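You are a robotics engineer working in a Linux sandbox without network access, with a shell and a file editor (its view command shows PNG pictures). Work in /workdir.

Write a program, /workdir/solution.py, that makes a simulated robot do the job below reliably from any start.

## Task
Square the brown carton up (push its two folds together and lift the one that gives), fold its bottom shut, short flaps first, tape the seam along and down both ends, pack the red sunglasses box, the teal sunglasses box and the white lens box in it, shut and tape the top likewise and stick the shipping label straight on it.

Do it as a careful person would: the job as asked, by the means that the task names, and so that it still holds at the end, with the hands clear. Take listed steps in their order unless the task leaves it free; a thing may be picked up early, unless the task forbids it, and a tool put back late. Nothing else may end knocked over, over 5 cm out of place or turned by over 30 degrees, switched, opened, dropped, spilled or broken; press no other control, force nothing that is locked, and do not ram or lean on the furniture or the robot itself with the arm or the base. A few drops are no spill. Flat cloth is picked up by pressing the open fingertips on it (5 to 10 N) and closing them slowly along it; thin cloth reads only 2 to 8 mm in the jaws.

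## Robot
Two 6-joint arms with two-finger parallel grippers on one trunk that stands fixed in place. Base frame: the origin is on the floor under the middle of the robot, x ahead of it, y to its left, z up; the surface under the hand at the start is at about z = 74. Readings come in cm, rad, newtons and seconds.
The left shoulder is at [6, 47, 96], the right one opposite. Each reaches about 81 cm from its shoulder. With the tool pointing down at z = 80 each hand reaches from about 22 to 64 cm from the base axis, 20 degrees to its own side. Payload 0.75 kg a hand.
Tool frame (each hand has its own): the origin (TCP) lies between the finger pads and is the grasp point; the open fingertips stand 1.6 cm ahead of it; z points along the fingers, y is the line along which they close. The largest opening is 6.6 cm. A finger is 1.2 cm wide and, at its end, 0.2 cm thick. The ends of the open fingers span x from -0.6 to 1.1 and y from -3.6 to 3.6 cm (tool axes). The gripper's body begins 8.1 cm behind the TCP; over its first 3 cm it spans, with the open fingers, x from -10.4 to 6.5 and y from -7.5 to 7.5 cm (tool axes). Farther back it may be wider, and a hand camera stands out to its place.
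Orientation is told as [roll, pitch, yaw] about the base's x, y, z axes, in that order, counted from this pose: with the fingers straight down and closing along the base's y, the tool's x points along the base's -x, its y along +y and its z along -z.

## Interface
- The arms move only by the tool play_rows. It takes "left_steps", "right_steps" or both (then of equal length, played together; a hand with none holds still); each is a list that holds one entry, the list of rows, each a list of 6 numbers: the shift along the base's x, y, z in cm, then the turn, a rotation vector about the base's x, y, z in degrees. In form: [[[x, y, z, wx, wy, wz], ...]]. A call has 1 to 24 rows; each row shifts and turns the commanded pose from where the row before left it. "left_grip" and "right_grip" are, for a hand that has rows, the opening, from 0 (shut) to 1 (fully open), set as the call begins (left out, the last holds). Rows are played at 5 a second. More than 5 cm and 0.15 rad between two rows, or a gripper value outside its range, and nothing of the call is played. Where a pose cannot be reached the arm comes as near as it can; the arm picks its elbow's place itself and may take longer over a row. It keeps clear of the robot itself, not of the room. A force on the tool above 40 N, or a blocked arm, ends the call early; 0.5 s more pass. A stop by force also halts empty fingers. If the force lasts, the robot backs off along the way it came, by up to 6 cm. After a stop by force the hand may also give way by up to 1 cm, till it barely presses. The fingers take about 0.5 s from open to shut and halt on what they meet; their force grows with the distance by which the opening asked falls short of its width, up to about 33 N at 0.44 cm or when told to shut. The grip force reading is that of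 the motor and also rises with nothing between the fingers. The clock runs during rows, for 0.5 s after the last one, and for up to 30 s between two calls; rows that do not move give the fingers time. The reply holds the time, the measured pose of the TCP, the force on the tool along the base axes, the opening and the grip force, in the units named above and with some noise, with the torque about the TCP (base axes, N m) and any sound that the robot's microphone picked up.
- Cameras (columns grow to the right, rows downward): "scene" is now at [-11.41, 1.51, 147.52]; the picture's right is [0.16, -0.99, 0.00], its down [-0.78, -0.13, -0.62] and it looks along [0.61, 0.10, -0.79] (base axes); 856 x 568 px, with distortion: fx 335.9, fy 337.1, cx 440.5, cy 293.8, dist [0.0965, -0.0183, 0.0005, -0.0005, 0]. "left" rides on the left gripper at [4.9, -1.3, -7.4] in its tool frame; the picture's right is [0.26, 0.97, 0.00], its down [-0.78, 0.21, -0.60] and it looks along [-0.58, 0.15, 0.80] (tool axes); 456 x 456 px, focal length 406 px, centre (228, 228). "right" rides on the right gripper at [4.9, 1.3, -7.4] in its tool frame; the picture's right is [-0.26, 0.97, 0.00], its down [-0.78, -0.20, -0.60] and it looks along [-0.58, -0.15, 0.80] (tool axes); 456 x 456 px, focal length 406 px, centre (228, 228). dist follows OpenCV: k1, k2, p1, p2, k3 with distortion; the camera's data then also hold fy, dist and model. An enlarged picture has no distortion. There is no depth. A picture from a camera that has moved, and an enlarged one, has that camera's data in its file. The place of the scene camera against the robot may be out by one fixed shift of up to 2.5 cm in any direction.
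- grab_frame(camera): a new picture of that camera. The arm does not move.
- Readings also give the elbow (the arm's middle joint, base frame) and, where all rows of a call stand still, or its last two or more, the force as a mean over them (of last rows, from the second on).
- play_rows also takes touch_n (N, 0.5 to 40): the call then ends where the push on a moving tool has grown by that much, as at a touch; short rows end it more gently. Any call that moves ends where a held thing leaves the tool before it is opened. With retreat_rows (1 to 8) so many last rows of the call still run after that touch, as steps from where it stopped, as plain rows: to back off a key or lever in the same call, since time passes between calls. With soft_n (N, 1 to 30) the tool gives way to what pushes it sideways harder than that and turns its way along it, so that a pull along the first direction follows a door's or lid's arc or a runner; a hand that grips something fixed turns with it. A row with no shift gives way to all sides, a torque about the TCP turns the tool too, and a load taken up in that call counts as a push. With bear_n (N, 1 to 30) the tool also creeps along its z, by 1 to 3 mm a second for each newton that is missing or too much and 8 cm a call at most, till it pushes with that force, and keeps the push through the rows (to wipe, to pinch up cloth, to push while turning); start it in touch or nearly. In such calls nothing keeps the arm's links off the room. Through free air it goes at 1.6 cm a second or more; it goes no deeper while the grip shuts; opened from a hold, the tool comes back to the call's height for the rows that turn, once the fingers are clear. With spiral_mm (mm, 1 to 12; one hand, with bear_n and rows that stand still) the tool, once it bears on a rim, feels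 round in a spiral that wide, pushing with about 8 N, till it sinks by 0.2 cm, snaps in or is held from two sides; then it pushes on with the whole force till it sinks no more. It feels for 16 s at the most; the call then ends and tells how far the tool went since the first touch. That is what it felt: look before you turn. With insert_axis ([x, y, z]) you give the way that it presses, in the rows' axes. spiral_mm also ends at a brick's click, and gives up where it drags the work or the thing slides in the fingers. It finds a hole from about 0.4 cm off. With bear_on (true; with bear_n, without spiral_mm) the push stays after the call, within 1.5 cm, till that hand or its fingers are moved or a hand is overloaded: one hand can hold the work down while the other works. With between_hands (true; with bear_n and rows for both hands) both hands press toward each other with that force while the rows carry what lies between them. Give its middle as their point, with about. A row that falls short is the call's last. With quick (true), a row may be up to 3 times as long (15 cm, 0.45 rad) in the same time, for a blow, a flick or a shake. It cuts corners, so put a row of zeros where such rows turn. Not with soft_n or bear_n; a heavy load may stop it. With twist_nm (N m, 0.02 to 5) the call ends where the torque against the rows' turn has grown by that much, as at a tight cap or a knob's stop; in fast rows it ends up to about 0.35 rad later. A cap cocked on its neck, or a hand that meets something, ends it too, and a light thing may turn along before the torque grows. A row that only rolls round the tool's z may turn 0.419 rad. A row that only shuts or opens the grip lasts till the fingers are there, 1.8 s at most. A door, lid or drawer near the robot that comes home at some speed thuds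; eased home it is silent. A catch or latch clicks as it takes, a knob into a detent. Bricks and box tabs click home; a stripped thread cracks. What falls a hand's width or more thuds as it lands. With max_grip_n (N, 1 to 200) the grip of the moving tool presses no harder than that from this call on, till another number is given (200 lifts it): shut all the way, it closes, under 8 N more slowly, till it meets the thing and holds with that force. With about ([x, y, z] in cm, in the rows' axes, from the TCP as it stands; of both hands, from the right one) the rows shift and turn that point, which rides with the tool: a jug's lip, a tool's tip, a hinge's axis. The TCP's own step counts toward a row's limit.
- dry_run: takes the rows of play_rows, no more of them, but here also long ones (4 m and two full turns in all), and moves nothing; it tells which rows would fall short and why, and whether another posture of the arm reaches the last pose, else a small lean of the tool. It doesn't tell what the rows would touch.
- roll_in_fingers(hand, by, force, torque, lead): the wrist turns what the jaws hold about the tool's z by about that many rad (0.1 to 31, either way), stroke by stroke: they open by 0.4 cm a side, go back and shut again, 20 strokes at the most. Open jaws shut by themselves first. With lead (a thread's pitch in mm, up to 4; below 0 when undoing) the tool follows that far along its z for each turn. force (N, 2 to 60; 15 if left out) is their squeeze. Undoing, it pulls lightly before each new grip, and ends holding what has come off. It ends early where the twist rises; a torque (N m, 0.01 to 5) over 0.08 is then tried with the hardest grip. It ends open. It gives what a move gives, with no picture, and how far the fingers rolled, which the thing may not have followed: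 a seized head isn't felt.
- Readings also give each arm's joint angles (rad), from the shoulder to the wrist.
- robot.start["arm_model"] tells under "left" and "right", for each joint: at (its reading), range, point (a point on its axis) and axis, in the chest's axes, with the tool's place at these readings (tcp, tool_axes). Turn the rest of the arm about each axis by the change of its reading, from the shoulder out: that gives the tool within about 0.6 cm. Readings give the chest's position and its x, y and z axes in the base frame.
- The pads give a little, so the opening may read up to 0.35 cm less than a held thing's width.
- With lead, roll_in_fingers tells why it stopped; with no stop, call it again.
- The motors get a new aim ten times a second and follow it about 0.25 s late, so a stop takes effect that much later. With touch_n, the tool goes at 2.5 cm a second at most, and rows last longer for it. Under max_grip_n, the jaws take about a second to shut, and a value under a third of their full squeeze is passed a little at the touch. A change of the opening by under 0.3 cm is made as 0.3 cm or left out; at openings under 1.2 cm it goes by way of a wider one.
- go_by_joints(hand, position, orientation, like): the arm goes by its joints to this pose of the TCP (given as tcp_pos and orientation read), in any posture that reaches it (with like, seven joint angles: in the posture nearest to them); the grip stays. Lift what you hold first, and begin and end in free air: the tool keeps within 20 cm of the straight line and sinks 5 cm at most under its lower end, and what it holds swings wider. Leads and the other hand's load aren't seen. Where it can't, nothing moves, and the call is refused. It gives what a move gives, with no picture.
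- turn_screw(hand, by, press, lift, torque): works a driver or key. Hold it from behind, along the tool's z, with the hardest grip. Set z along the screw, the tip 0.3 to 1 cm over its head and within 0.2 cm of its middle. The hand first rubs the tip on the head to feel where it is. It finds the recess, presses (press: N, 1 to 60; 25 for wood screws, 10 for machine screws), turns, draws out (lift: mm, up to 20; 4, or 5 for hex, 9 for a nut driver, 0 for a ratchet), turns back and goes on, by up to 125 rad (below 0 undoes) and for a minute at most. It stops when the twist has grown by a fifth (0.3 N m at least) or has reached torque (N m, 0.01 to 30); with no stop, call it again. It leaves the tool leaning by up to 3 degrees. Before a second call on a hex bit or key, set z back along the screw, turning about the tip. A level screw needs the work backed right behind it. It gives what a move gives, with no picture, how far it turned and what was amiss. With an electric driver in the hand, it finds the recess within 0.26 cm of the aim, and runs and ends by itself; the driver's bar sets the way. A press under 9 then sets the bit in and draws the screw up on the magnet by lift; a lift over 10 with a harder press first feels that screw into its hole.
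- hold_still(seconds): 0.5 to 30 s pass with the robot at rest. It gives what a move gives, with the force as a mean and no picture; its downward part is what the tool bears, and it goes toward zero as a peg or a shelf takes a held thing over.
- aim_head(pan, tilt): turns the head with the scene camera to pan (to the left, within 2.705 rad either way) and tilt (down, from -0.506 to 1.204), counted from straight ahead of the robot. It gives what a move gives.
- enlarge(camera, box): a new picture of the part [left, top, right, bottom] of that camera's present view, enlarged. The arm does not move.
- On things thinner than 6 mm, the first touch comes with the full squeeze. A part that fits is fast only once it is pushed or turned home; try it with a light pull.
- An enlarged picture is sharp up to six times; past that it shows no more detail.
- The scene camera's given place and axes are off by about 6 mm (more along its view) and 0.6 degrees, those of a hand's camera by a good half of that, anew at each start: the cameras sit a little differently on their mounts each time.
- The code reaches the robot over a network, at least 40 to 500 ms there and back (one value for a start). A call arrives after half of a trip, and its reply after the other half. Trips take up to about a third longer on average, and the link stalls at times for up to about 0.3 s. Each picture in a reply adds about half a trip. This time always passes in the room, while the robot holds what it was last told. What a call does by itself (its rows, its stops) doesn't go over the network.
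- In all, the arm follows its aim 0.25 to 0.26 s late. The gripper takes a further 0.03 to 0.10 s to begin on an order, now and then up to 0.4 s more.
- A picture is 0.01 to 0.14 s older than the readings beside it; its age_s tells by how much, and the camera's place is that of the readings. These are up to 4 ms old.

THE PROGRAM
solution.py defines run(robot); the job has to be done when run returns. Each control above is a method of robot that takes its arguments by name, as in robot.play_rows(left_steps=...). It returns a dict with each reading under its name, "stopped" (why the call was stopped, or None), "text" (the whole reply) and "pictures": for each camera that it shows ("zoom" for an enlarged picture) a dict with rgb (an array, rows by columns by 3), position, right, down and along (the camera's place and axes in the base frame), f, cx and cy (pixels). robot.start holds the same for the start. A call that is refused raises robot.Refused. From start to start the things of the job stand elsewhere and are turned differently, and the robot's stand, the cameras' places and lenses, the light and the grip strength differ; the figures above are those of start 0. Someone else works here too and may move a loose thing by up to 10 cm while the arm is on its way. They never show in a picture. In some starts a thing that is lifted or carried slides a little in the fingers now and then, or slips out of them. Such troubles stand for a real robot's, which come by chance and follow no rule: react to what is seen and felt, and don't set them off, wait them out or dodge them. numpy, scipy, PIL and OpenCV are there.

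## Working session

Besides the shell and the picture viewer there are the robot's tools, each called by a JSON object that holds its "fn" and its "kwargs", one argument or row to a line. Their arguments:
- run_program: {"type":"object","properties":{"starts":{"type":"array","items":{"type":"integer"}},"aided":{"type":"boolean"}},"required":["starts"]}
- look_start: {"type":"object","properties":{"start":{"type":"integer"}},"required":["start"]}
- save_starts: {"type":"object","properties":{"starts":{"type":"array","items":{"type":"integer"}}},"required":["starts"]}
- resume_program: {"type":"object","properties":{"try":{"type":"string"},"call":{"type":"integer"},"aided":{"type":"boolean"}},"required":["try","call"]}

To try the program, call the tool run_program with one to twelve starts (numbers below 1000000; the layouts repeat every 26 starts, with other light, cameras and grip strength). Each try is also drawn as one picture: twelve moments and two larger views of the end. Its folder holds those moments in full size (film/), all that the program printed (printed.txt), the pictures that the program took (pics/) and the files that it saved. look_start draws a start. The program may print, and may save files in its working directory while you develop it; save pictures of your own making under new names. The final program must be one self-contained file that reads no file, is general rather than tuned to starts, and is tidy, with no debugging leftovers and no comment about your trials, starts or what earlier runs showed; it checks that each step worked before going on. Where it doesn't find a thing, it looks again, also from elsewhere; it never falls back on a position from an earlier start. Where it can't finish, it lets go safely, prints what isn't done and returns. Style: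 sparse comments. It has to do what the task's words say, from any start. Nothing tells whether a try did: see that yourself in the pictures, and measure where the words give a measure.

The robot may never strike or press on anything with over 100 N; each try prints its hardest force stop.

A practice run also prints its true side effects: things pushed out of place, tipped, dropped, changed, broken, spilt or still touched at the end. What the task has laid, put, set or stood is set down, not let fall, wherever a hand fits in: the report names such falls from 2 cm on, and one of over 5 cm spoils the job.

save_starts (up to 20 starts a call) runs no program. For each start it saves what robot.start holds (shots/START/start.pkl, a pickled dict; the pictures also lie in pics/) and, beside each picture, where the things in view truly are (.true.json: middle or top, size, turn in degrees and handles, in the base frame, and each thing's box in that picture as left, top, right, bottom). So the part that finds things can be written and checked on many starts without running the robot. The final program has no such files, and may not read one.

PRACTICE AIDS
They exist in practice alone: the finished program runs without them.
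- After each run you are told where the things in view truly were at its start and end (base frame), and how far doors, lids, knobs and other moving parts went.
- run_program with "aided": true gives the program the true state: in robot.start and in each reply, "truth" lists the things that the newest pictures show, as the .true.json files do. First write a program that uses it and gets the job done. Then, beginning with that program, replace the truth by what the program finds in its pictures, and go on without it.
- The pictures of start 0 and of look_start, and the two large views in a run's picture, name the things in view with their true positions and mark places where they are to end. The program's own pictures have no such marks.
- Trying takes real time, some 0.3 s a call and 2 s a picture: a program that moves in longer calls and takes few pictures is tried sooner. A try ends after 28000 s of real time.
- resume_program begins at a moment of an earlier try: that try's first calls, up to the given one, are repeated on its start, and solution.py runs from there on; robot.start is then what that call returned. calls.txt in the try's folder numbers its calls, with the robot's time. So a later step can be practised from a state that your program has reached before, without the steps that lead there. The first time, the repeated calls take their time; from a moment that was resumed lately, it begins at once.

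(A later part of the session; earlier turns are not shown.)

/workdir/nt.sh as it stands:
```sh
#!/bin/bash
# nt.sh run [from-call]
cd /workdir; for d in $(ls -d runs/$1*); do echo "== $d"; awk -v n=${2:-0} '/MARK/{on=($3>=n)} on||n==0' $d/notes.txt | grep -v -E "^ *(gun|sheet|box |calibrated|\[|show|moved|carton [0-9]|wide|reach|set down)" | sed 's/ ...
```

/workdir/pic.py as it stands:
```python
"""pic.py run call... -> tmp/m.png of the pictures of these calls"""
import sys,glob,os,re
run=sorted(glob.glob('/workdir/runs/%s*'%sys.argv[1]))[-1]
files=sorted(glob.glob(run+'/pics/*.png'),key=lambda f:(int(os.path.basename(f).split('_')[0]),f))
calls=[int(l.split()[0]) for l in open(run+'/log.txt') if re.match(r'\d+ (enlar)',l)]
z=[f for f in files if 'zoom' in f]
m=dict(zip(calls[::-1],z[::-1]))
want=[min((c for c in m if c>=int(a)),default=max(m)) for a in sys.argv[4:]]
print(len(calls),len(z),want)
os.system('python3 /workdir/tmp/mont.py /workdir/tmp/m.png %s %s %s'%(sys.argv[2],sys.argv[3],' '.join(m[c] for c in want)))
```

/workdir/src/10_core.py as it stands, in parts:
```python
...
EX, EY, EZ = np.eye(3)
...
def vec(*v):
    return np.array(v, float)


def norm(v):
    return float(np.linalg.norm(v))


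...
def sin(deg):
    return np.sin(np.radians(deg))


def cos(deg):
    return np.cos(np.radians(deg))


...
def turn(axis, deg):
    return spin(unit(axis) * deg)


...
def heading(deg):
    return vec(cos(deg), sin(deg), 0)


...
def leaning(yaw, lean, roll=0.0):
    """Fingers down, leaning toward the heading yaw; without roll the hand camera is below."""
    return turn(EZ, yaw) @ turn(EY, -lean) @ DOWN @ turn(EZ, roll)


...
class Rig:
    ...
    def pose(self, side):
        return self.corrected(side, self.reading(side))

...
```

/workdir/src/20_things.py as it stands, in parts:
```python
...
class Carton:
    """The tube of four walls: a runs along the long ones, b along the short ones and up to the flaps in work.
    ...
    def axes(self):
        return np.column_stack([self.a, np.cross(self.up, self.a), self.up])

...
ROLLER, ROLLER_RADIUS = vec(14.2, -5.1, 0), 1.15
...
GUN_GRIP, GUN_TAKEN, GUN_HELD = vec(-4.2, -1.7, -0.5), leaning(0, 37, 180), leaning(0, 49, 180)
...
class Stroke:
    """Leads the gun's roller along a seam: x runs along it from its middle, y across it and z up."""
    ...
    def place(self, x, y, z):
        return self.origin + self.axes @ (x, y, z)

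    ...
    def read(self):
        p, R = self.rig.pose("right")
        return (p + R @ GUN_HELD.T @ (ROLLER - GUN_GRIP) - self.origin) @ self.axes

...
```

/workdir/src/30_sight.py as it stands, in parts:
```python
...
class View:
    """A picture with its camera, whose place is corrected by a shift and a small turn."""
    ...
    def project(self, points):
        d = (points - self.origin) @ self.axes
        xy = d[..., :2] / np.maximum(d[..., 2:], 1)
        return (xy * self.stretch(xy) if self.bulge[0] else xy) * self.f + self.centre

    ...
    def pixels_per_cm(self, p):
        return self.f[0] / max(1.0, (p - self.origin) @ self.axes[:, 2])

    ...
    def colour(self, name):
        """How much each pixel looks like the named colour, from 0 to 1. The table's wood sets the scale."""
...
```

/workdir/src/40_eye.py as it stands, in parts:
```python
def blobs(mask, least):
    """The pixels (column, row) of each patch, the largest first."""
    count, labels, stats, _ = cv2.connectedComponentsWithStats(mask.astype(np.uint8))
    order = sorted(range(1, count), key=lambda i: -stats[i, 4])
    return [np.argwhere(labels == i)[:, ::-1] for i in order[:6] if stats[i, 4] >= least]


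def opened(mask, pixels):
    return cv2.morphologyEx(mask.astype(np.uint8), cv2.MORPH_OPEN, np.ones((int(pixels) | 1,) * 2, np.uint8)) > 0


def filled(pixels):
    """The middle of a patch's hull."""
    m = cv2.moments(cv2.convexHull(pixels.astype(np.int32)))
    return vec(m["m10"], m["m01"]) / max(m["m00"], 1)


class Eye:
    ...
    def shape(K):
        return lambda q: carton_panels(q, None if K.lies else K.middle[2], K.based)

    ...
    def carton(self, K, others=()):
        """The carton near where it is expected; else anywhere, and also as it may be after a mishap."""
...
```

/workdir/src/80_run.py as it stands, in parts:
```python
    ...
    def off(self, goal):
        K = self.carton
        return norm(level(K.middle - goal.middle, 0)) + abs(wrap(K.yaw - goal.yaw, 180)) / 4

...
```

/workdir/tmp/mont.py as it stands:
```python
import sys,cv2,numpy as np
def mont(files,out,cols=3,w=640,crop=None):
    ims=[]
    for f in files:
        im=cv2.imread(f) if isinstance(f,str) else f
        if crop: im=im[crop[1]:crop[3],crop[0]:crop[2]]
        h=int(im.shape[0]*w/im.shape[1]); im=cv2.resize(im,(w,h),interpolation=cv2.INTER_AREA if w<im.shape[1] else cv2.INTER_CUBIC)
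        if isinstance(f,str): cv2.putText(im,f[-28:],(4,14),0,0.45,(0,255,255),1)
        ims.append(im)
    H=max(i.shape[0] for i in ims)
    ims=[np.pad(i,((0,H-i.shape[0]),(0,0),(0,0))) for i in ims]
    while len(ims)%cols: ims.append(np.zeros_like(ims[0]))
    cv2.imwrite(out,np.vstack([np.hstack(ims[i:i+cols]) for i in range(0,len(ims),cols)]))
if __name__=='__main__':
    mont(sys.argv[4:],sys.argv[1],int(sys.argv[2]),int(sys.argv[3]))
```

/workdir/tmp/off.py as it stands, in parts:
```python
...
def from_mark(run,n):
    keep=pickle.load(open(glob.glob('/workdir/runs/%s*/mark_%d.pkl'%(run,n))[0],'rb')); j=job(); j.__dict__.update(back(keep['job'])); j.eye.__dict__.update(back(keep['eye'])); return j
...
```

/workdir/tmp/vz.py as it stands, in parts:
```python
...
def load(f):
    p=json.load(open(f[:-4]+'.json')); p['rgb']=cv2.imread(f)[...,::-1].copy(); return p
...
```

```bash
cd /workdir && python3 pic.py 084 3 520 97 109 117 123 127 129 && ls runs/084_start3/pics | tail -5 && ls runs/084_start3/ && ./nt.sh 084_start3 | sed -n '50,70p' | cut -c1-200
```

```text
36 37 [97, 109, 117, 123, 127, 129]
648_zoom.png
650_zoom.json
650_zoom.png
652_zoom.json
652_zoom.png
calls.txt
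film
film.png
log.txt
mark_462.pkl
notes.txt
pics
printed.txt
solution.py
 S 119 [12.07 -0.06 -3.36] [10.59 -0.66 1.04 33] [5.79 -2 -6.5] 2.44 [22.6, 3.2, 99.9] [32.3, -17.2, 87.6]
 S 121 [12.04 -0.08 -2.78] [10.57 -0.63 1.54 33] [3.08 0.94 -7.6] 2.44 [22.6, 3.2, 100.4] [32.3, -17.2, 87.6]
 climbed [12.04 -0.08 -2.78] [10.57 -0.63 1.54 33]
 S 123 [12.04 -0.08 -1.18] [10.57 -0.59 3.04 33] [3.51 -0.7 -7.1] 2.44 [22.6, 3.3, 102.0] [32.3, -17.2, 87.6]
 S 125 [12.05 -0.1 0.13] [10.57 -0.55 4.36 33] [2.1 1.12 -7.3] 2.44 [22.6, 3.3, 103.3] [32.3, -17.2, 87.6]
 S 127 [12.01 -0.06 0.79] [10.57 -0.5 4.9 33] [3.47 0.08 -6.6] 2.44 [22.6, 3.3, 103.9] [32.3, -17.2, 87.6]
 S 129 [11.98 -0.07 1.48] [10.57 -0.47 5.4 33] [2.82 -0.39 -7.8] 2.44 [22.6, 3.2, 104.6] [32.3, -17.2, 87.6]
 climbed [11.98 -0.07 1.48] [10.57 -0.47 5.4 33]
 S 131 [11.01 -0.09 9.37] [10.57 -0.44 11.4 33] [-4.17 3.77 -6.7] 2.42 [23.2, 2.4, 112.6] [32.3, -17.2, 87.6]
```

View /workdir/tmp/m.png

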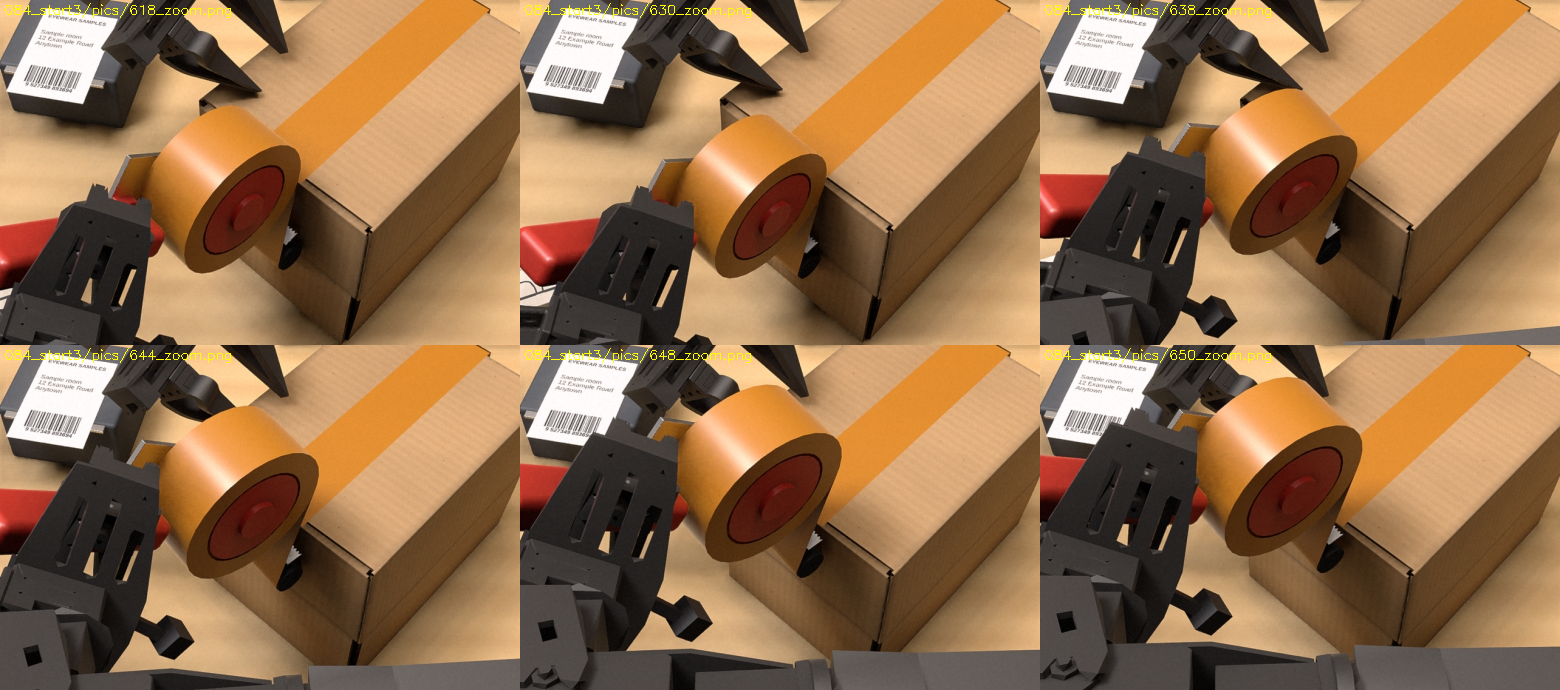

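```bash
cd /workdir && sed -n '1,75p' src/30_sight.py && cat tmp/off.py && cat runs/084_start3/pics/630_zoom.json
```

```text
# ---------------------------------------------------------------- finding shapes in pictures

def ramp(x, low, high):
    return np.clip((x - low) / (high - low), 0, 1)


def blur(image, pixels):
    return cv2.GaussianBlur(image, (0, 0), pixels)


def percentile(values, mask, share):
    return np.percentile(values[mask] if mask.any() else values, share)


class View:
    """A picture with its camera, whose place is corrected by a shift and a small turn."""

    def __init__(self, picture, correction=np.zeros(6), scale=1.0):
        self.rgb = cv2.resize(picture["rgb"], None, fx=scale, fy=scale, interpolation=cv2.INTER_AREA).astype(np.float32)
        self.origin = vec(*picture["position"]) + correction[:3]
        self.axes = spin(correction[3:]) @ np.column_stack([picture[k] for k in ("right", "down", "along")])
        self.f = scale * vec(picture["f"], picture.get("fy", picture["f"]))
        self.centre = scale * (vec(picture["cx"], picture["cy"]) + 0.5) - 0.5
        self.bulge = picture.get("dist", (0, 0))[:2]
        self.size, self.whole = vec(*self.rgb.shape[1::-1]), "dist" in picture

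    def stretch(self, xy):
        q = np.minimum((xy ** 2).sum(-1, keepdims=True), 3)
        return 1 + q * (self.bulge[0] + q * self.bulge[1])

    def project(self, points):
        d = (points - self.origin) @ self.axes
        xy = d[..., :2] / np.maximum(d[..., 2:], 1)
        return (xy * self.stretch(xy) if self.bulge[0] else xy) * self.f + self.centre

    def on_plane(self, pixels, z):
        xy = bent = (np.asarray(pixels, float) - self.centre) / self.f
        for _ in range(6):
            xy = bent / self.stretch(xy)
        way = np.concatenate([xy, np.ones_like(xy[..., :1])], -1) @ self.axes.T
        return self.origin + way * (z - self.origin[2]) / np.minimum(way[..., 2:], -1e-3)

    def pixels_per_cm(self, p):
        return self.f[0] / max(1.0, (p - self.origin) @ self.axes[:, 2])

    def index(self, points):
        """Rows and columns of points, and whether they are in the picture."""
        uv = np.rint(self.project(points))
        near = np.clip(uv, 0, self.size - 1).astype(np.int32)
        return near[..., 1], near[..., 0], (near == uv).all(-1)

    def at(self, image, points):
        rows, columns, inside = self.index(points)
        return image[rows, columns] * inside

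    def cover(self, balls):
        mask = np.zeros(self.rgb.shape[:2], np.uint8)
        for *p, r in balls:
            if (p - self.origin) @ self.axes[:, 2] > 8:
                cv2.circle(mask, tuple(int(c) for c in self.project(vec(*p))), int((r + 0.7) * self.pixels_per_cm(vec(*p))), 1, -1)
        return mask > 0

    def colour(self, name):
        """How much each pixel looks like the named colour, from 0 to 1. The table's wood sets the scale."""
        r, g, b = np.log(blur(self.rgb, 0.7) + 4).transpose(2, 0, 1)
        x, y = r - g, g - b
        wooden = ramp(x, -0.05, 0.03) * ramp(x, 0.55, 0.45) * ramp(y, 0.12, 0.2) * ramp(y, 0.75, 0.6)
        light = g - percentile(g, wooden > 0.9, 80)
        table = (wooden > 0.9) & (r < np.log(252)) & (light > -0.4)
        if name == "brown":
            hue = blur(x / np.maximum(x + y, 0.1), 1.5)
            return wooden * np.maximum(ramp(hue - percentile(hue, table, 25), 0.005, 0.04), ramp(light, -0.3, -0.9))
        if name == "white":
import sys, glob, pickle, json, time, types
exec("".join(open(f).read() for f in sorted(glob.glob('/workdir/src/[1-8]*.py'))))
np.set_printoptions(suppress=True,precision=1,linewidth=200,legacy="1.25")
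sys.path.insert(0,'/workdir/tmp'); from fake import Fake
N=[]
def note(*a): N.append(a)
def mark(*a): pass
class Planned(Exception): pass
Eye.show=lambda *a,**k:None
def job(near=22,edge=40,k=1):
    j=Job(Fake(types.SimpleNamespace(**globals()),k)); j.near,j.edge=near,edge
    def stop(*a,**k): raise Planned()
    j.approach=stop; return j
def room(f,*a):
    N.clear()
    try: f(*a)
    except Planned: pass
    except NoWay: return N[-1][1] if N and N[-1][0]=='pair' else -9
    return N[-1][1] if N[-1][0]=='pair' else N[-1][2]
def back(o):
    if isinstance(o, tuple) and len(o) == 3 and isinstance(o[0], str) and o[0] == "obj":
        x = object.__new__(globals()[o[1]]); x.__dict__.update(o[2]); return x
    return {k: back(v) for k, v in o.items()} if isinstance(o, dict) else type(o)(map(back, o)) if type(o) in (tuple, list) else o
def from_mark(run,n):
    keep=pickle.load(open(glob.glob('/workdir/runs/%s*/mark_%d.pkl'%(run,n))[0],'rb')); j=job(); j.__dict__.update(back(keep['job'])); j.eye.__dict__.update(back(keep['eye'])); return j
def put(j,side,q):
    f=j.rig.robot; f.put(side,*reached(side,vec(*q)),vec(*q)); j.rig.state=f.st; j.rig.order[side]=j.rig.reading(side)
{"position": [-11.28, 0.01, 147.58], "right": [-0.0003, -1.0, 0.0002], "down": [-0.7835, 0.0001, -0.6214], "along": [0.6214, -0.0003, -0.7835], "f": 1519.7, "cx": 433.2, "cy": 209.1, "age_s": 0.051}
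```

```bash
cd /workdir && cat src/40_eye.py
```

```text
def blobs(mask, least):
    """The pixels (column, row) of each patch, the largest first."""
    count, labels, stats, _ = cv2.connectedComponentsWithStats(mask.astype(np.uint8))
    order = sorted(range(1, count), key=lambda i: -stats[i, 4])
    return [np.argwhere(labels == i)[:, ::-1] for i in order[:6] if stats[i, 4] >= least]


def opened(mask, pixels):
    return cv2.morphologyEx(mask.astype(np.uint8), cv2.MORPH_OPEN, np.ones((int(pixels) | 1,) * 2, np.uint8)) > 0


def filled(pixels):
    """The middle of a patch's hull."""
    m = cv2.moments(cv2.convexHull(pixels.astype(np.int32)))
    return vec(m["m10"], m["m01"]) / max(m["m00"], 1)


class Eye:
    def __init__(self, rig):
        self.rig, self.correction, self.frame = rig, np.zeros(6), None
        self.sightings, self.touches = [], {}

    # ------------------------------------------------------------ pictures

    def scene(self):
        self.frame = self.rig.robot.grab_frame(camera="scene")["pictures"]["scene"]
        return View(self.frame, self.correction)

    def zoom(self, p, radius, scale=0.5):
        whole = View(self.frame, self.correction)
        half = np.minimum(radius * whole.pixels_per_cm(p) * vec(1.4, 1), whole.size / 2)
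        middle = np.clip(whole.project(p), half, whole.size - half)
        box = [int(c) for c in np.r_[middle - half, middle + half]]
        return View(self.rig.robot.enlarge(camera="scene", box=box)["pictures"]["zoom"], self.correction, scale)

    def closer(self, view, p, radius):
        return self.zoom(p, radius) if view.whole else view

    def hand(self, side, scale=0.7):
        picture = self.rig.robot.grab_frame(camera=side)["pictures"][side]
        (p, R), (q, S) = self.rig.reading(side), self.rig.pose(side)
        at = vec(*picture["position"])
        return View(picture, np.r_[q + S @ R.T @ (at - p) - at, rotvec(S @ R.T)], scale)

    def arms(self, view):
        balls = np.vstack([self.rig.balls(side, tips=True) for side in SIDES])
        if view.origin[0] > 0:
            return ndimage.binary_dilation(view.colour("black") > 0.7, iterations=3)
        near = ndimage.binary_dilation(view.cover(balls + [0, 0, 0, 1.5]) & (view.colour("black") > 0.5), iterations=3)
        return view.cover(balls - [0, 0, 0, 1]) | near

    # ------------------------------------------------------------ the scene camera's place

    def fingertips(self, side):
        """Notes where the foremost corner of the shut fingertips is seen, if it stands out."""
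        rig = self.rig
        p, R = rig.tip(side), rig.pose(side)[1]
        view = self.zoom(p - R[:, 2], 7)
        cm, at = view.pixels_per_cm(p), view.project(p)
        way = unit(at - view.project(p - R[:, 2]))
        corner = vec(0.55 * np.sign((view.project(p + R[:, 0]) - at) @ way), 0, 1.6)
        for patch in blobs(opened(view.colour("black") > 0.5, 3), 4 * cm * cm):
            patch = patch[(np.abs((patch - at) @ (way[1], -way[0])) < 3.5 * cm) & ((patch - at) @ way > -5 * cm)]
            if len(patch) > cm * cm:
                along, across = patch @ way, patch @ (way[1], -way[0])
                end = patch[along > along.max() - 0.15 * cm].mean(0) + 0.14 * cm * way
                widths = [np.ptp(across[along > along.max() - d * cm]) / cm for d in (0.5, 1.5)]
                if widths[0] < 1.2 and 0.9 < widths[1] < 2.6 and norm(end - at) < 4.5 * cm:
                    self.sightings.append((side, rig.angles(side, rig.reading(side)), corner, end, view))
                    return

    def calibrate(self, *touching):
        """Finds the joints' offsets and the scene camera's true place from the sightings, and from fingertips on the table."""
        self.touches.update({side: self.rig.angles(side, self.rig.reading(side)) for side in touching})

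        def misses(x):
            found, offsets = [x / np.r_[[1.5] * 3, [0.4] * 3, [1.3] * 12]], dict(zip(SIDES, (x[6:12], x[12:])))
            for side, q, corner, pixel, view in self.sightings:
                p, R = reached(side, q + offsets[side])
                seen = view.project((p + R @ corner - view.origin - x[:3]) @ spin(x[3:6]) + view.origin)
                found.append((seen - pixel) / view.pixels_per_cm(p) / 0.15)
            for side, q in self.touches.items():
                p, R = reached(side, q + offsets[side])
                found.append([(p[2] + 1.6 * R[2, 2] - 0.55 * abs(R[2, 0]) - TABLE) / 0.2])
            return np.concatenate(found)

        x = least_squares(misses, np.zeros(18), loss="soft_l1", f_scale=1.5).x
        self.correction, self.rig.offsets = x[:6], dict(zip(SIDES, (x[6:12], x[12:])))
        note("calibrated", x, len(self.sightings), np.median(np.abs(0.15 * misses(x)[18:])).round(2), 0.2 * misses(x)[-2:])

    # ------------------------------------------------------------ the table and what lies on it

    def table(self):
        """The table's near and left edge; the stand may hide the near one, so that is reckoned from the far one."""
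        view = self.scene()
        xs, ys = np.arange(32, 106, 0.25), np.arange(-92, 58, 0.25)
        rows, columns, _ = view.index(np.stack(np.meshgrid(xs, ys, [TABLE], indexing="ij"), -1)[:, :, 0])
        log = np.log(blur(view.rgb, 0.7)[rows, columns] + 4)
        yellow = log[..., 1] - log[..., 2]

        def end(lines, places, least):
            step = np.median(np.clip(lines[:, :-4] - lines[:, 4:], -0.1, 0.1), axis=0) * (places[2:-2] > least)
            return places[2 + int(np.argmax(ndimage.gaussian_filter1d(step, 2)))]

        self.edge = end((yellow + 0.3 * log[..., 1])[xs < 84], ys, 22)
        self.near = end(yellow.T[(ys > self.edge - 26) & (ys < self.edge - 2)], xs, 80) - TABLE_DEPTH
        return self.near, self.edge

    def spots(self, view, likeness, z, size, avoid=(), within=None):
        """The places over the table, at this height, where a patch of about this size stands out most."""
        xs, ys = np.arange(self.near - 8, self.near + 48, 0.5), np.arange(self.edge - 124, self.edge + 4, 0.5)
        places = np.stack(np.meshgrid(xs, ys, [z], indexing="ij"), -1)[:, :, 0]
        seen = view.at(likeness, places).astype(np.float32)
        for box in avoid:
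            seen *= distance(places, box) > 0
        if within:
            seen *= distance(places, within) < 0
        peaks = blur(seen, 0.7 * size) - 0.7 * blur(seen, 2.2 * size)
        tops = np.argwhere((peaks == ndimage.maximum_filter(peaks, int(2 * size))) & (peaks > max(0.08, 0.4 * peaks.max())))
        return [places[i, j] for i, j in sorted(tops, key=lambda t: -peaks[tuple(t)])[:8]]

    def sheet(self, view, p, yaw):
        view = self.closer(view, p, 11)
        match = Match(view, p, "white", 0.25, self.arms(view) & (view.origin[0] < 0))
        q, score, share = match.search(lambda q: box_panels(q, LABEL, p[2]), (p[0], p[1], yaw), (1.5, 1.5, 25), 1200)
        label = Item(q, q[2], LABEL)
        label.centre[2] = p[2]
        note("sheet", q, score, share)
        return label if share > 0.55 and score > 20 else None

    def label_on_feeder(self, view):
        dark, front = blur(view.colour("black"), 1), np.array([(-3.5, y, -z) for y in (-2, 0, 2) for z in (4, 5, 6)])
        spots = [p for p in self.spots(view, view.colour("white"), LABEL_HEIGHT, 8) if view.at(dark, p + front).mean() > 0.25]
        return next(filter(None, (self.sheet(view, p, 0) for p in spots)), None)

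    def label_on(self, K):
        view = self.scene()
        spots = self.spots(view, view.colour("white"), K.top[2], 8, within=block(K.top, K.axes, (26, 19, 2)))
        return self.sheet(view, spots[0], K.yaw) if spots else None

    def hub(self, view):
        """The red hub of the tape roll of the lying gun."""
        cm, found = view.pixels_per_cm(vec(48, -50, 80)), []
        red = blobs(opened(view.colour("red") > 0.5, 3), 8 * cm * cm)
        for ring in blobs(view.colour("orange") > 0.5, 8 * cm * cm):
            hull = cv2.convexHull(ring.astype(np.int32))
            found += [view.on_plane(filled(p), TABLE + GUN[2]) for p in red if cv2.pointPolygonTest(hull, tuple(filled(p)), False) > 0]
        return found[0] if found else None

    def gun(self, view):
        hub = self.hub(view)
        if hub is None:
            return None
        view = self.closer(view, hub - 5 * EX, 15)
        hub = self.hub(view) if self.hub(view) is not None else hub
        for patch in blobs(view.colour("red") > 0.5, 12 * view.pixels_per_cm(hub) ** 2):
            handle = view.on_plane(patch.mean(0), TABLE + 3)
            if 9 < norm(level(hub - handle, 0)) < 17:
                match = Match(view, handle, "red", 0.4, self.arms(view))
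                q = match.search(lambda q: box_panels(q, GUN_HANDLE, TABLE + 1.3), (*handle[:2], azimuth(hub - handle)), (1, 1, 12), 600)[0]
                yaw = azimuth(hub - level(q, 0)) - azimuth(vec(*GUN_PARTS[1][0]) - GUN_PARTS[0][0])
                note("gun", q, hub, yaw)
                if abs(wrap(q[2] - yaw)) < 12:
                    return Item(hub - turn(EZ, q[2]) @ GUN_PARTS[1][0], q[2], GUN)
        return None

    @staticmethod
    def fit_box(match, name, guess, spread, size):
        q, score, share = match.search(lambda q: box_panels(q, size, TABLE, name != "white"), guess, spread, 600)
        return score * (1.06 if tuple(size) == BOXES[name] else 1), share, Item(q, q[2], size)

    def boxes(self, view, names, avoid, K):
        """The boxes on the table, on whichever face they lie."""
        found = {}
        before = self.shape(K)(self.row(K)[None])[0] if K.corner > 14 else ()
        match = Match(view, vec(45, 10, TABLE), "red", 0.4, self.arms(view), before)
        for name in names:
            x, y, z = BOXES[name]
            likeness = view.colour(name)
            match.colour = 0.4 * (2 * likeness - 1)
            fits = [self.fit_box(match, name, (p[0], p[1], 0), (x / 10, x / 10, 60), BOXES[name]) for p in self.spots(view, likeness, TABLE + 3.5, (x + y) / 2.5, avoid)]
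            for _, _, item in sorted(fits, key=lambda f: -f[0])[:2]:
                close = self.closer(view, item.centre, x / 2 + 5)
                fine = Match(close, item.centre, name, 0.4, self.arms(close), before)
                fits = [self.fit_box(fine, name, (*item.centre[:2], item.yaw), (0.6, 0.6, 8), size) for size in [(x, y, z), (x, z, y)] + [(y, z, x), (z, y, x)] * (x < 10)]
                score, share, item = max(fits, key=lambda f: f[0])
                note("box", name, [(round(f[0]), round(f[1], 2)) for f in fits])
                if share > 0.5 and score > 1.5 * x:
                    found[name] = item
                    break
        return found

    def inside(self, view, K):
        """The boxes that are to be seen in the open carton."""
        grid = K.middle + np.array(list(product(np.arange(-11, 11.1, 0.5), np.arange(-7.5, 7.6, 0.5), [-0.8]))) @ K.axes.T
        areas = {name: 0.25 * view.at(opened(view.colour(name) > 0.5, view.pixels_per_cm(K.middle) * 0.6), grid).sum() for name in BOXES}
        note("inside", areas)
        return {name for name, area in areas.items() if area > 5}

    # ------------------------------------------------------------ the carton

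    @staticmethod
    def shape(K):
        return lambda q: carton_panels(q, None if K.lies else K.middle[2], K.based)

    @staticmethod
    def row(K):
        return vec(*(K.foot if K.lies else K.middle)[:2], K.yaw, K.corner, *K.flaps.values())

    def fit_carton(self, match, K, far=1.0):
        flat, free = K.lies and not K.based, not K.based and min(K.flaps.values()) < 60
        spread = (4 * far, 4 * far, 12 * far, 9 * far * free) + (12 * (not flat),) * 4
        q, score, share = match.search(self.shape(K), self.row(K), spread, int(2500 * far))
        if K.lies:
            seen, share = Carton.lying(q, wrap(q[2]), max(q[3], 2), K.based), share / np.interp(q[3], [6, 14], [0.62, 1])
        else:
            seen = Carton(level(q, K.middle[2]), heading(q[2]), EZ, q[3], dict(zip(FLAPS, q[4:])))
        return score, share, seen

    def carton(self, K, others=()):
        """The carton near where it is expected; else anywhere, and also as it may be after a mishap."""
        view = self.zoom(K.middle, 27)
        score, share, seen = self.fit_carton(Match(view, K.middle, "brown", 0.08, self.arms(view)), K)
        note("carton", round(score), round(share, 2))
        if share < 0.66 or norm(seen.middle - K.middle) > 8:
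            view = self.zoom(vec(42, -10, TABLE + 6), 38, 0.7)
            match = Match(view, K.middle, "brown", 0.08, self.arms(view))
            fits = [self.fit_carton(match, other, 2.5) for other in (seen, *others)]
            note("wide", [(round(f[0]), round(f[1], 2)) for f in fits])
            score, share, seen = max(fits, key=lambda f: f[0])
        if share < 0.45:
            raise Trouble("the carton isn't to be seen")
        return seen

    def moved(self, shape, row, p, radius, colour, weight):
        """Whether a shape is clearly seen somewhere else than where it was."""
        view, fixed = self.zoom(p, radius), [0] * (len(row) - 3)
        match = Match(view, p, colour, weight, self.arms(view))
        q, score, _ = match.search(shape, row, [4, 4, 10] + fixed, 1500)
        here = match.search(shape, row, [0.2, 0.2, 0.5] + fixed, 30)[1]
        note("moved?", colour, (q - row)[:3], round(score), round(here))
        return norm((q - row)[:3] / (1, 1, 4)) > 1.3 and score > here + 0.4 * radius

    def carton_moved(self, K):
        return self.moved(self.shape(K), self.row(K), K.middle, 27, "brown", 0.08)

    def box_moved(self, name, item):
        return self.moved(lambda q: box_panels(q, item.size, TABLE, name != "white"), vec(*item.centre[:2], item.yaw), item.centre, 16, name, 0.4)

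    def tape_on(self, view, points, across):
        """Whether each of the points has tape on it."""
        orange = view.colour("orange")
        return np.mean([view.at(orange, np.array(points) + d * across) for d in np.linspace(-1.2, 1.2, 5)], axis=0) > 0.4
```

```bash
cd /workdir && cat > tmp/g4.py <<'E'
exec(open('/workdir/tmp/off.py').read())
from PIL import Image
j=from_mark('084',462)
K=Carton(vec(38.1,-10.2,j.carton.middle[2]),heading(-42.7))
S=Stroke(j.rig,K); print(S.origin)
tiles=[]
for n,(x,z,rise) in {600:(13.19,-0.37,33),606:(16.86,-4.11,33),616:(13.19,-6.05,33),630:(12.66,-7.59,33),650:(11.98,1.48,33)}.items():
    pic=json.load(open('/workdir/runs/084_start3/pics/%d_zoom.json'%n)); pic['rgb']=np.array(Image.open('/workdir/runs/084_start3/pics/%d_zoom.png'%n).convert('RGB'))
    v=View(pic,j.eye.correction); im=pic['rgb'].copy()
    p,R=S.pose(x,0,z,rise); A=R@GUN_HELD.T; c=p-A@GUN_GRIP
    for (cx,cy,r,zz) in ((3.8,1,5.3,2.4),(3.8,1,3.7,2.4),(14.2,-5.1,1.15,2.5)):
        pts=np.array([c+A@vec(cx+r*cos(t),cy+r*sin(t),zz) for t in range(0,361,10)])
        cv2.polylines(im,[v.project(pts).astype(np.int32)],False,(0,255,0),1)
    for y in (-8.8,8.8,2.4):
        cv2.polylines(im,[v.project(np.array([S.place(0,y,0),S.place(12.36,y,0),S.place(12.36,y,-10)])).astype(np.int32)],False,(0,0,255),1)
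    tiles.append(im[40:560,150:670])
cv2.imwrite('/workdir/tmp/m.png',np.vstack([np.hstack(tiles[:3]),np.hstack(tiles[3:]+tiles[:1])])[...,::-1])
E
python3 tmp/g4.py
```

```text
[ 38.1 -10.2  93.1]
```

View /workdir/tmp/m.png

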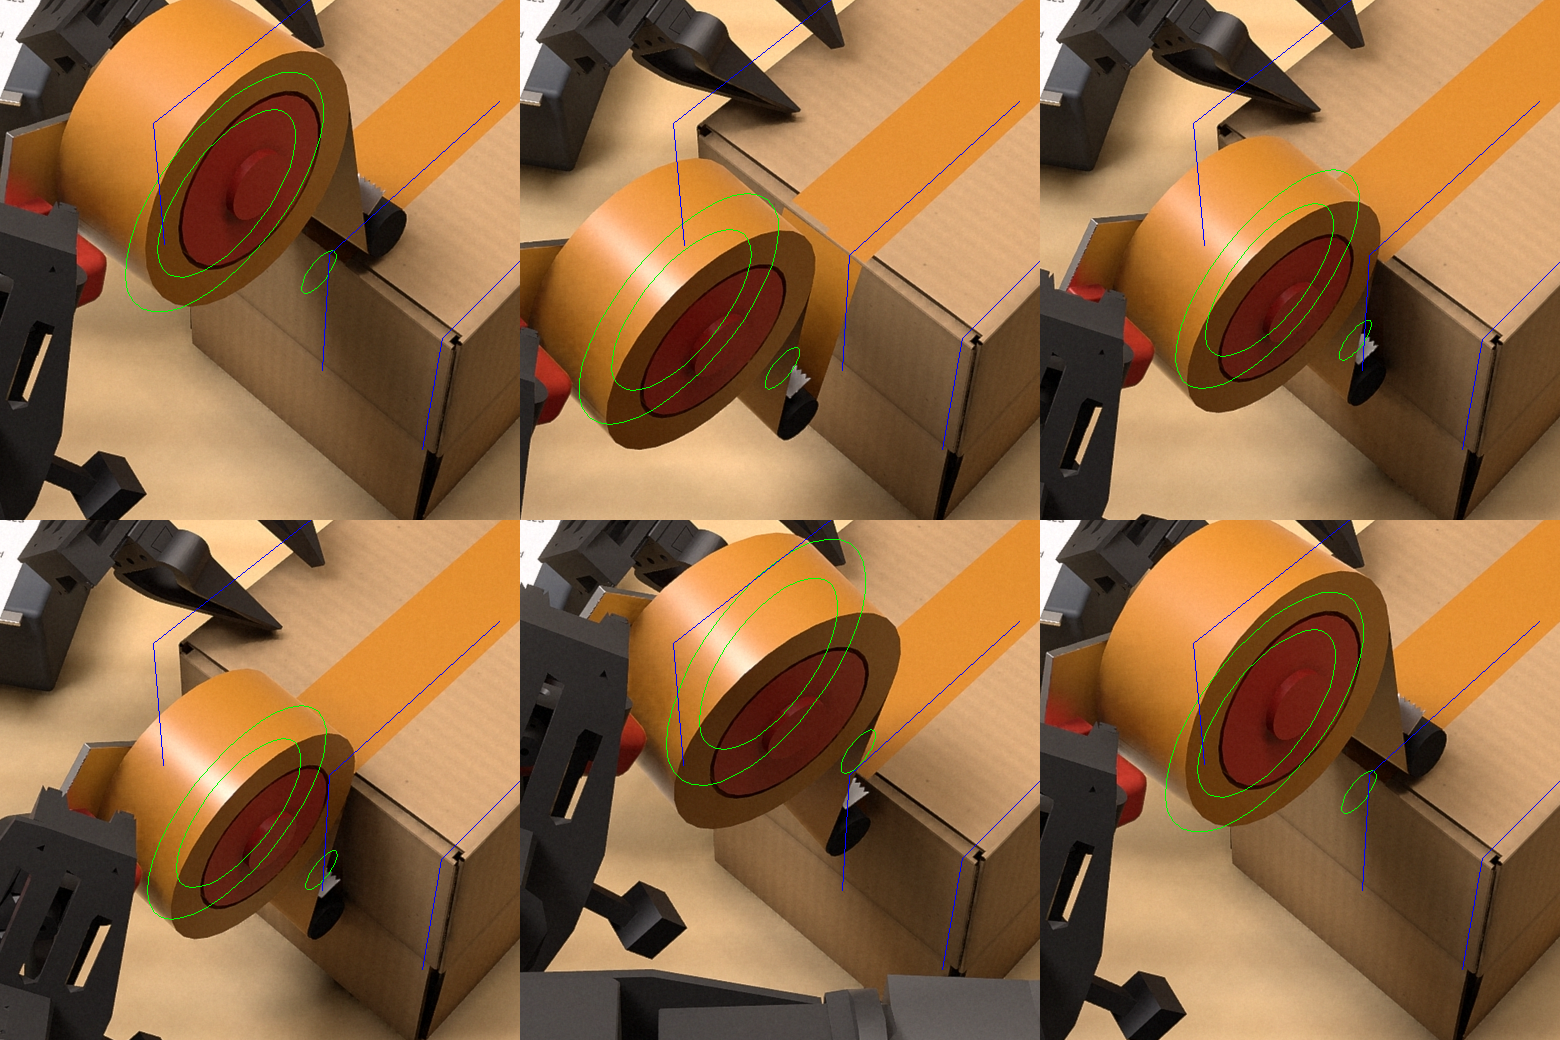

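```bash
cd /workdir && sed -n '75,211p' src/30_sight.py
```

```text
        if name == "white":
            return ramp(x + y - percentile(x + y, table, 60), -0.33, -0.42) * ramp(x, -0.25, -0.12) * ramp(light, -0.3, -0.05)
        return {"red": ramp(x - np.maximum(y, 0), 0.25, 0.45), "teal": ramp(x, -0.1, -0.3) * ramp(y, -0.3, -0.2),
                "orange": ramp(y, 0.62, 0.85) * ramp(x - y, 0.1, -0.1),
                "black": ramp(light, -0.5, -0.9) * ramp(np.abs(x) + np.abs(y), 0.75, 0.55)}[name]

    def edges(self, length):
        """For twelve directions, how sharp an edge of this length runs through each pixel."""
        log = np.log(self.rgb + 12)
        layers = blur(np.dstack([log.mean(2), 0.7 * (log[..., 0] - log[..., 2])]), 0.9)
        gx, gy = (cv2.Sobel(layers, cv2.CV_32F, k, 1 - k, scale=1 / 8) for k in (1, 0))
        n = int(length / 2) + 1
        v, u = np.mgrid[-n:n + 1, -n:n + 1]
        steep = []
        for t in range(0, 180, 15):
            line = np.exp(-((u * cos(t) + v * sin(t)) / (0.7 * n)) ** 2 - ((v * cos(t) - u * sin(t)) / 0.7) ** 2)
            across = (gy * cos(t) - gx * sin(t)).astype(np.float32)
            steep.append(np.abs(cv2.filter2D(across, -1, line / line.sum())).max(2))
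        most = np.max(steep, 0) + 1e-6
        return [ramp(g - blur(g, 4), 0.002, 0.016) * ramp(g / most, 0.55, 0.85) for g in steep]


def headings(deg):
    return np.stack([cos(deg), sin(deg), 0 * deg], -1)


def carton_panels(q, height, based):
    """The carton as rectangles (middle and two half sides) for rows q of x, y, yaw, corner and four flap angles.

    It lies on a long wall if height is None. A rectangle's four edges and its colour get weights; shared edges count once."""
    a, corner, K = headings(q[:, 2]), q[:, 3:4], Carton
    up = headings(q[:, 2] - 90) if height is None else np.tile(EZ, (len(q), 1))
    b = cos(corner) * a + sin(corner) * np.cross(up, a)
    middle = np.c_[q[:, :2], np.full(len(q), height or TABLE + K.BOARD)] + (height is None) * K.WIDE * b
    panels, weights = [], []
    for i, (kind, k) in enumerate(FLAPS):
        short = kind == "short"
        u = k * np.cross(up, b) if short else -k * np.cross(up, a)
        wall, half = middle + k * (K.LONG * a if short else K.WIDE * b) - 0.2 * u, (K.WIDE * b if short else K.LONG * a)
        high, t = K.WALL - short * K.BOARD, q[:, 4 + i:5 + i]
        d = sin(t) * u + cos(t) * up
        panels += [(wall, half, high * up), (wall + (high + 0.2 * sin(t)) * up + K.FLAP / 2 * d, half, K.FLAP / 2 * d)]
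        weights += [(short, short, 0.7, 0.7, 1), (0.7, 0.7, 0, 1.3, 1)]
        if not based:
            panels.append((wall - (high + K.FLAP / 2) * up, half, K.FLAP / 2 * up))
            weights.append((short, short, 1, 0, 1))
    if based:
        panels.append((middle - (K.WALL + 0.2) * up, K.LONG * a, K.WIDE * b))
        weights.append((0, 0, 0, 0, 1))
    return np.transpose(panels, (2, 0, 1, 3)), np.array(weights, float)


def box_panels(q, size, floor, sides=1):
    """A box or, with no height, a sheet, for rows q of x, y and yaw."""
    middle = np.c_[q[:, :2], np.full(len(q), floor + size[2] / 2)]
    x, y, z = headings(q[:, 2]) * size[0] / 2, headings(q[:, 2] + 90) * size[1] / 2, np.tile(EZ * size[2] / 2, (len(q), 1))
    panels = [(middle + z, x, y)] + [(middle + k * out, along, z) for out, along in ((x, y), (y, x)) for k in (-1, 1) if size[2]]
    weights = [(1, 1, 1, 1, 1)] + [(0.5, 0.5, 0.7, 0, sides)] * (len(panels) - 1)
    return np.transpose(panels, (2, 0, 1, 3)), np.array(weights, float)


class Match:
    """Fits shapes made of rectangles to the edges and the colour in a view."""
    ALONG = np.linspace(-0.84, 0.84, 6)
    SPOTS = np.vstack([np.c_[np.full(6, k), t] for t in [ALONG] for k in (-1, 1)] + [np.c_[t, np.full(6, k)] for t in [ALONG] for k in (-1, 1)]
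                      + [list(product((-0.7, 0, 0.7), repeat=2))])

    def __init__(self, view, near, colour, weight, hidden, before=()):
        middle, _, half = STAND[0]
        self.view, self.cm = view, view.pixels_per_cm(near)
        self.before = np.reshape([(middle + half * EZ, half * EX, half * EY), *before], (1, -1, 3, 3))
        self.open = ~hidden
        self.colour = weight * (2 * view.colour(colour) - 1)
        sharp = view.edges(1.4 * self.cm)
        self.levels = []
        for reach in (1.0, 0.45, 0.14):
            disc = cv2.getStructuringElement(cv2.MORPH_ELLIPSE, (2 * int(0.7 * reach * self.cm) + 1,) * 2)
            self.levels.append(np.array([blur(cv2.dilate(e, disc), 0.6 * reach * self.cm) for e in sharp]))

    def score(self, shape, q, level):
        """For each row of q: the length of edge that is found, less what is missing, plus the area in the right colour; and the share found."""
        panels, weights = shape(q)
        view, n = self.view, len(q)
        points = panels[:, :, None, 0] + self.SPOTS @ panels[:, :, 1:]
        frames = np.concatenate([panels, np.repeat(self.before, n, 0)], 1) - [view.origin, 0 * EZ, 0 * EZ]
        duals = np.linalg.inv(frames + 1e-4 * np.eye(3)).transpose(0, 2, 3, 1).reshape(n, 3, -1)
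        depth, u, v = np.split((points.reshape(n, -1, 3) - view.origin).astype(np.float32) @ duals.astype(np.float32), 3, axis=2)
        behind = ((depth > 1.009) & (np.maximum(np.abs(u), np.abs(v)) < depth)).any(2).reshape(points.shape[:3])
        rows, columns, inside = view.index(points)
        seen = inside & ~behind & self.open[rows, columns]
        sides = (view.project(panels[:, :, :1] + panels[:, :, 1:]) - view.project(panels[:, :, :1] - panels[:, :, 1:])) / self.cm
        area = np.abs(sides[..., 0, 0] * sides[..., 1, 1] - sides[..., 0, 1] * sides[..., 1, 0])
        sides = sides[:, :, [1, 1, 0, 0]]
        lengths = np.linalg.norm(sides, axis=3)
        lengths *= weights[:, :4] * (0.5 + 0.5 * ramp(area / (lengths.max(2) + 1e-6), 0, 0.9))[..., None]
        bins = np.rint(np.arctan2(sides[..., 1], sides[..., 0]) * 12 / np.pi).astype(int) % 12
        share = np.repeat(lengths / 6, 6, 2) * seen[..., :24]
        found = (self.levels[level][np.repeat(bins, 6, 2), rows[..., :24], columns[..., :24]] * share).sum((1, 2))
        coloured = ((self.colour[rows[..., 24:], columns[..., 24:]] * seen[..., 24:]).mean(2) * area) @ weights[:, 4]
        return found - 0.25 * share.sum((1, 2)) + coloured, found / (share.sum((1, 2)) + 1)

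    def search(self, shape, guess, spread, samples=2500):
        """The best row near the guess, its score and the share of its edges that was found. Flaps don't shut by themselves."""
        dice, guess, spread = np.random.default_rng(0), vec(*guess), vec(*spread)
        n, step = len(guess), vec(1, 1, 4, 5, 8, 8, 8, 8)[:len(guess)] * (spread > 0)

        def rate(q, level):
            doubt = np.log1p((((q - guess) / (spread + 1e-9)) ** 2)).sum(1) + np.maximum(q - guess - 12, 0)[:, 4:].sum(1)
            return np.concatenate([self.score(shape, q[i:i + 150], level)[0] for i in range(0, len(q), 150)]) - 1.5 * doubt

        def improve(q, level, size, count):
            trials = q[:, None] + size * step * dice.normal(size=(len(q), count, n)) * (dice.random((len(q), count, n)) < 0.5)
            trials[:, 0] = q
            return trials[np.arange(len(q)), rate(trials.reshape(-1, n), level).reshape(len(q), -1).argmax(1)]

        def sweep(q, level):
            for i in np.flatnonzero(spread[4:]) + 4:
                trials = np.repeat(q[:, None], 27, 1)
                trials[:, 1:, i] = np.arange(-20, 106, 5)
                q = trials[np.arange(len(q)), rate(trials.reshape(-1, n), level).reshape(len(q), -1).argmax(1)]
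            return q

        def best(q, level, count):
            kept = []
            for row in q[np.argsort(-rate(q, level))[:200]]:
                if len(kept) < count and all((np.abs(row - k) > 1.2 * step + 1e-6).any() for k in kept):
                    kept.append(row)
            return np.array(kept)

        q = guess + dice.uniform(-1, 1, (samples, n)) * spread * (np.arange(n) < 4) * np.linspace(0.3, 3, samples)[:, None] ** [1, 1, 0.6, 0.6, 0, 0, 0, 0][:n]
        q = best(q, 0, 8)
        for level, size, count in ((0, 1.2, 8), (0, 0.8, 5), (1, 0.5, 3), (1, 0.35, 2), (2, 0.2, 1), (2, 0.12, 1)):
            for _ in range(3):
                q = improve(q, level, size, 30)
            q = best(sweep(q, level) if size in (1.2, 0.5) else q, level, count)
        score, share = self.score(shape, q, 2)
        return q[0], score[0], share[0]
```

```bash
cd /workdir && cat > tmp/g5.py <<'E'
exec(open('/workdir/tmp/off.py').read())
from PIL import Image
j=from_mark('084',462)
K=Carton(vec(38.1,-10.2,j.carton.middle[2]),heading(-42.7))
S=Stroke(j.rig,K); tiles=[]
def rim(view):
    cm=view.pixels_per_cm(vec(30,0,98))
    red=blobs(opened(view.colour("red")>0.5,3),6*cm*cm)
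    for ring in blobs(view.colour("orange")>0.5,8*cm*cm):
        hull=cv2.convexHull(ring.astype(np.int32))
        for p in red:
            if cv2.pointPolygonTest(hull,tuple(filled(p)),False)>0:
                m=np.zeros(view.rgb.shape[:2],np.uint8); m[p[:,1],p[:,0]]=1
                return max(cv2.findContours(m,cv2.RETR_EXTERNAL,cv2.CHAIN_APPROX_NONE)[0],key=len)[:,0].astype(float)
for n,(x,y,z,rise) in {600:(13.19,0,-0.37,33),606:(16.86,.25,-4.11,33),616:(13.19,0,-6.05,33),630:(12.66,0,-7.59,33),650:(11.98,0,1.48,33),652:(11.01,-.1,9.37,33)}.items():
    pic=json.load(open('/workdir/runs/084_start3/pics/%d_zoom.json'%n)); pic['rgb']=np.array(Image.open('/workdir/runs/084_start3/pics/%d_zoom.png'%n).convert('RGB'))
    v=View(pic,j.eye.correction); im=pic['rgb'].copy()
    p,R=S.pose(x,y,z,rise); px=rim(v)
    if px is None: tiles.append(im[40:560,150:670]); continue
    rays=np.c_[(px-v.centre)/v.f,np.ones(len(px))]@v.axes.T
    def frame(q):
        A=R@leaning(0,q[0],180).T@turn(EZ,q[1]); return p-A@(GUN_GRIP+(q[2],0,q[3])),A
    def miss(q):
        c,A=frame(q); o=(v.origin-c)@A-(3.8,1,2.5); d=rays@A
        r=np.linalg.norm(o[:2]-d[:,:2]*(o[2]/d[:,2:]),axis=1)
        return np.r_[(r-q[4])/0.05*np.sqrt(30/len(r)),(q[0]-45)/10,q[1]/6,q[2]/0.7,q[3]/0.5,(q[4]-3.5)/0.3]
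    f=least_squares(miss,[45,0,0,0,3.5],loss='soft_l1'); c,A=frame(f.x)
    print(n,f.x.round(2).tolist(),np.abs(f.fun[:-5]).mean().round(2),'roller',(c+A@ROLLER-S.origin)@S.axes)
    for (cx,cy,r,zz) in ((3.8,1,5.3,2.4),(3.8,1,f.x[4],2.5),(14.2,-5.1,1.15,2.5)):
        pts=np.array([c+A@vec(cx+r*cos(t),cy+r*sin(t),zz) for t in range(0,361,10)])
        cv2.polylines(im,[v.project(pts).astype(np.int32)],False,(0,255,0),1)
    tiles.append(im[40:560,150:670])
cv2.imwrite('/workdir/tmp/m.png',np.vstack([np.hstack(tiles[:3]),np.hstack(tiles[3:])])[...,::-1])
E
python3 tmp/g5.py
```

```text
600 [45.42, 130.8, -19.64, -17.29, 1.3] 0.31 roller [29.5 15.9 51.2]
606 [45.58, 3.42, 0.47, -1.41, 3.38] 0.45 roller [16.7  2.7 -3. ]
616 [45.33, -1.09, 0.43, -0.85, 3.49] 0.37 roller [13.9  2.  -6. ]
630 [72.25, 142.33, -47.08, -5.7, 3.66] 0.0 roller [39.3 24.8 64.7]
650 [41.69, 136.45, -25.63, -24.02, 0.54] 0.21 roller [34.9 20.1 59.5]
652 [45.64, 143.23, -20.07, -21.36, 0.54] 0.16 roller [35.7 19.5 60.2]
```

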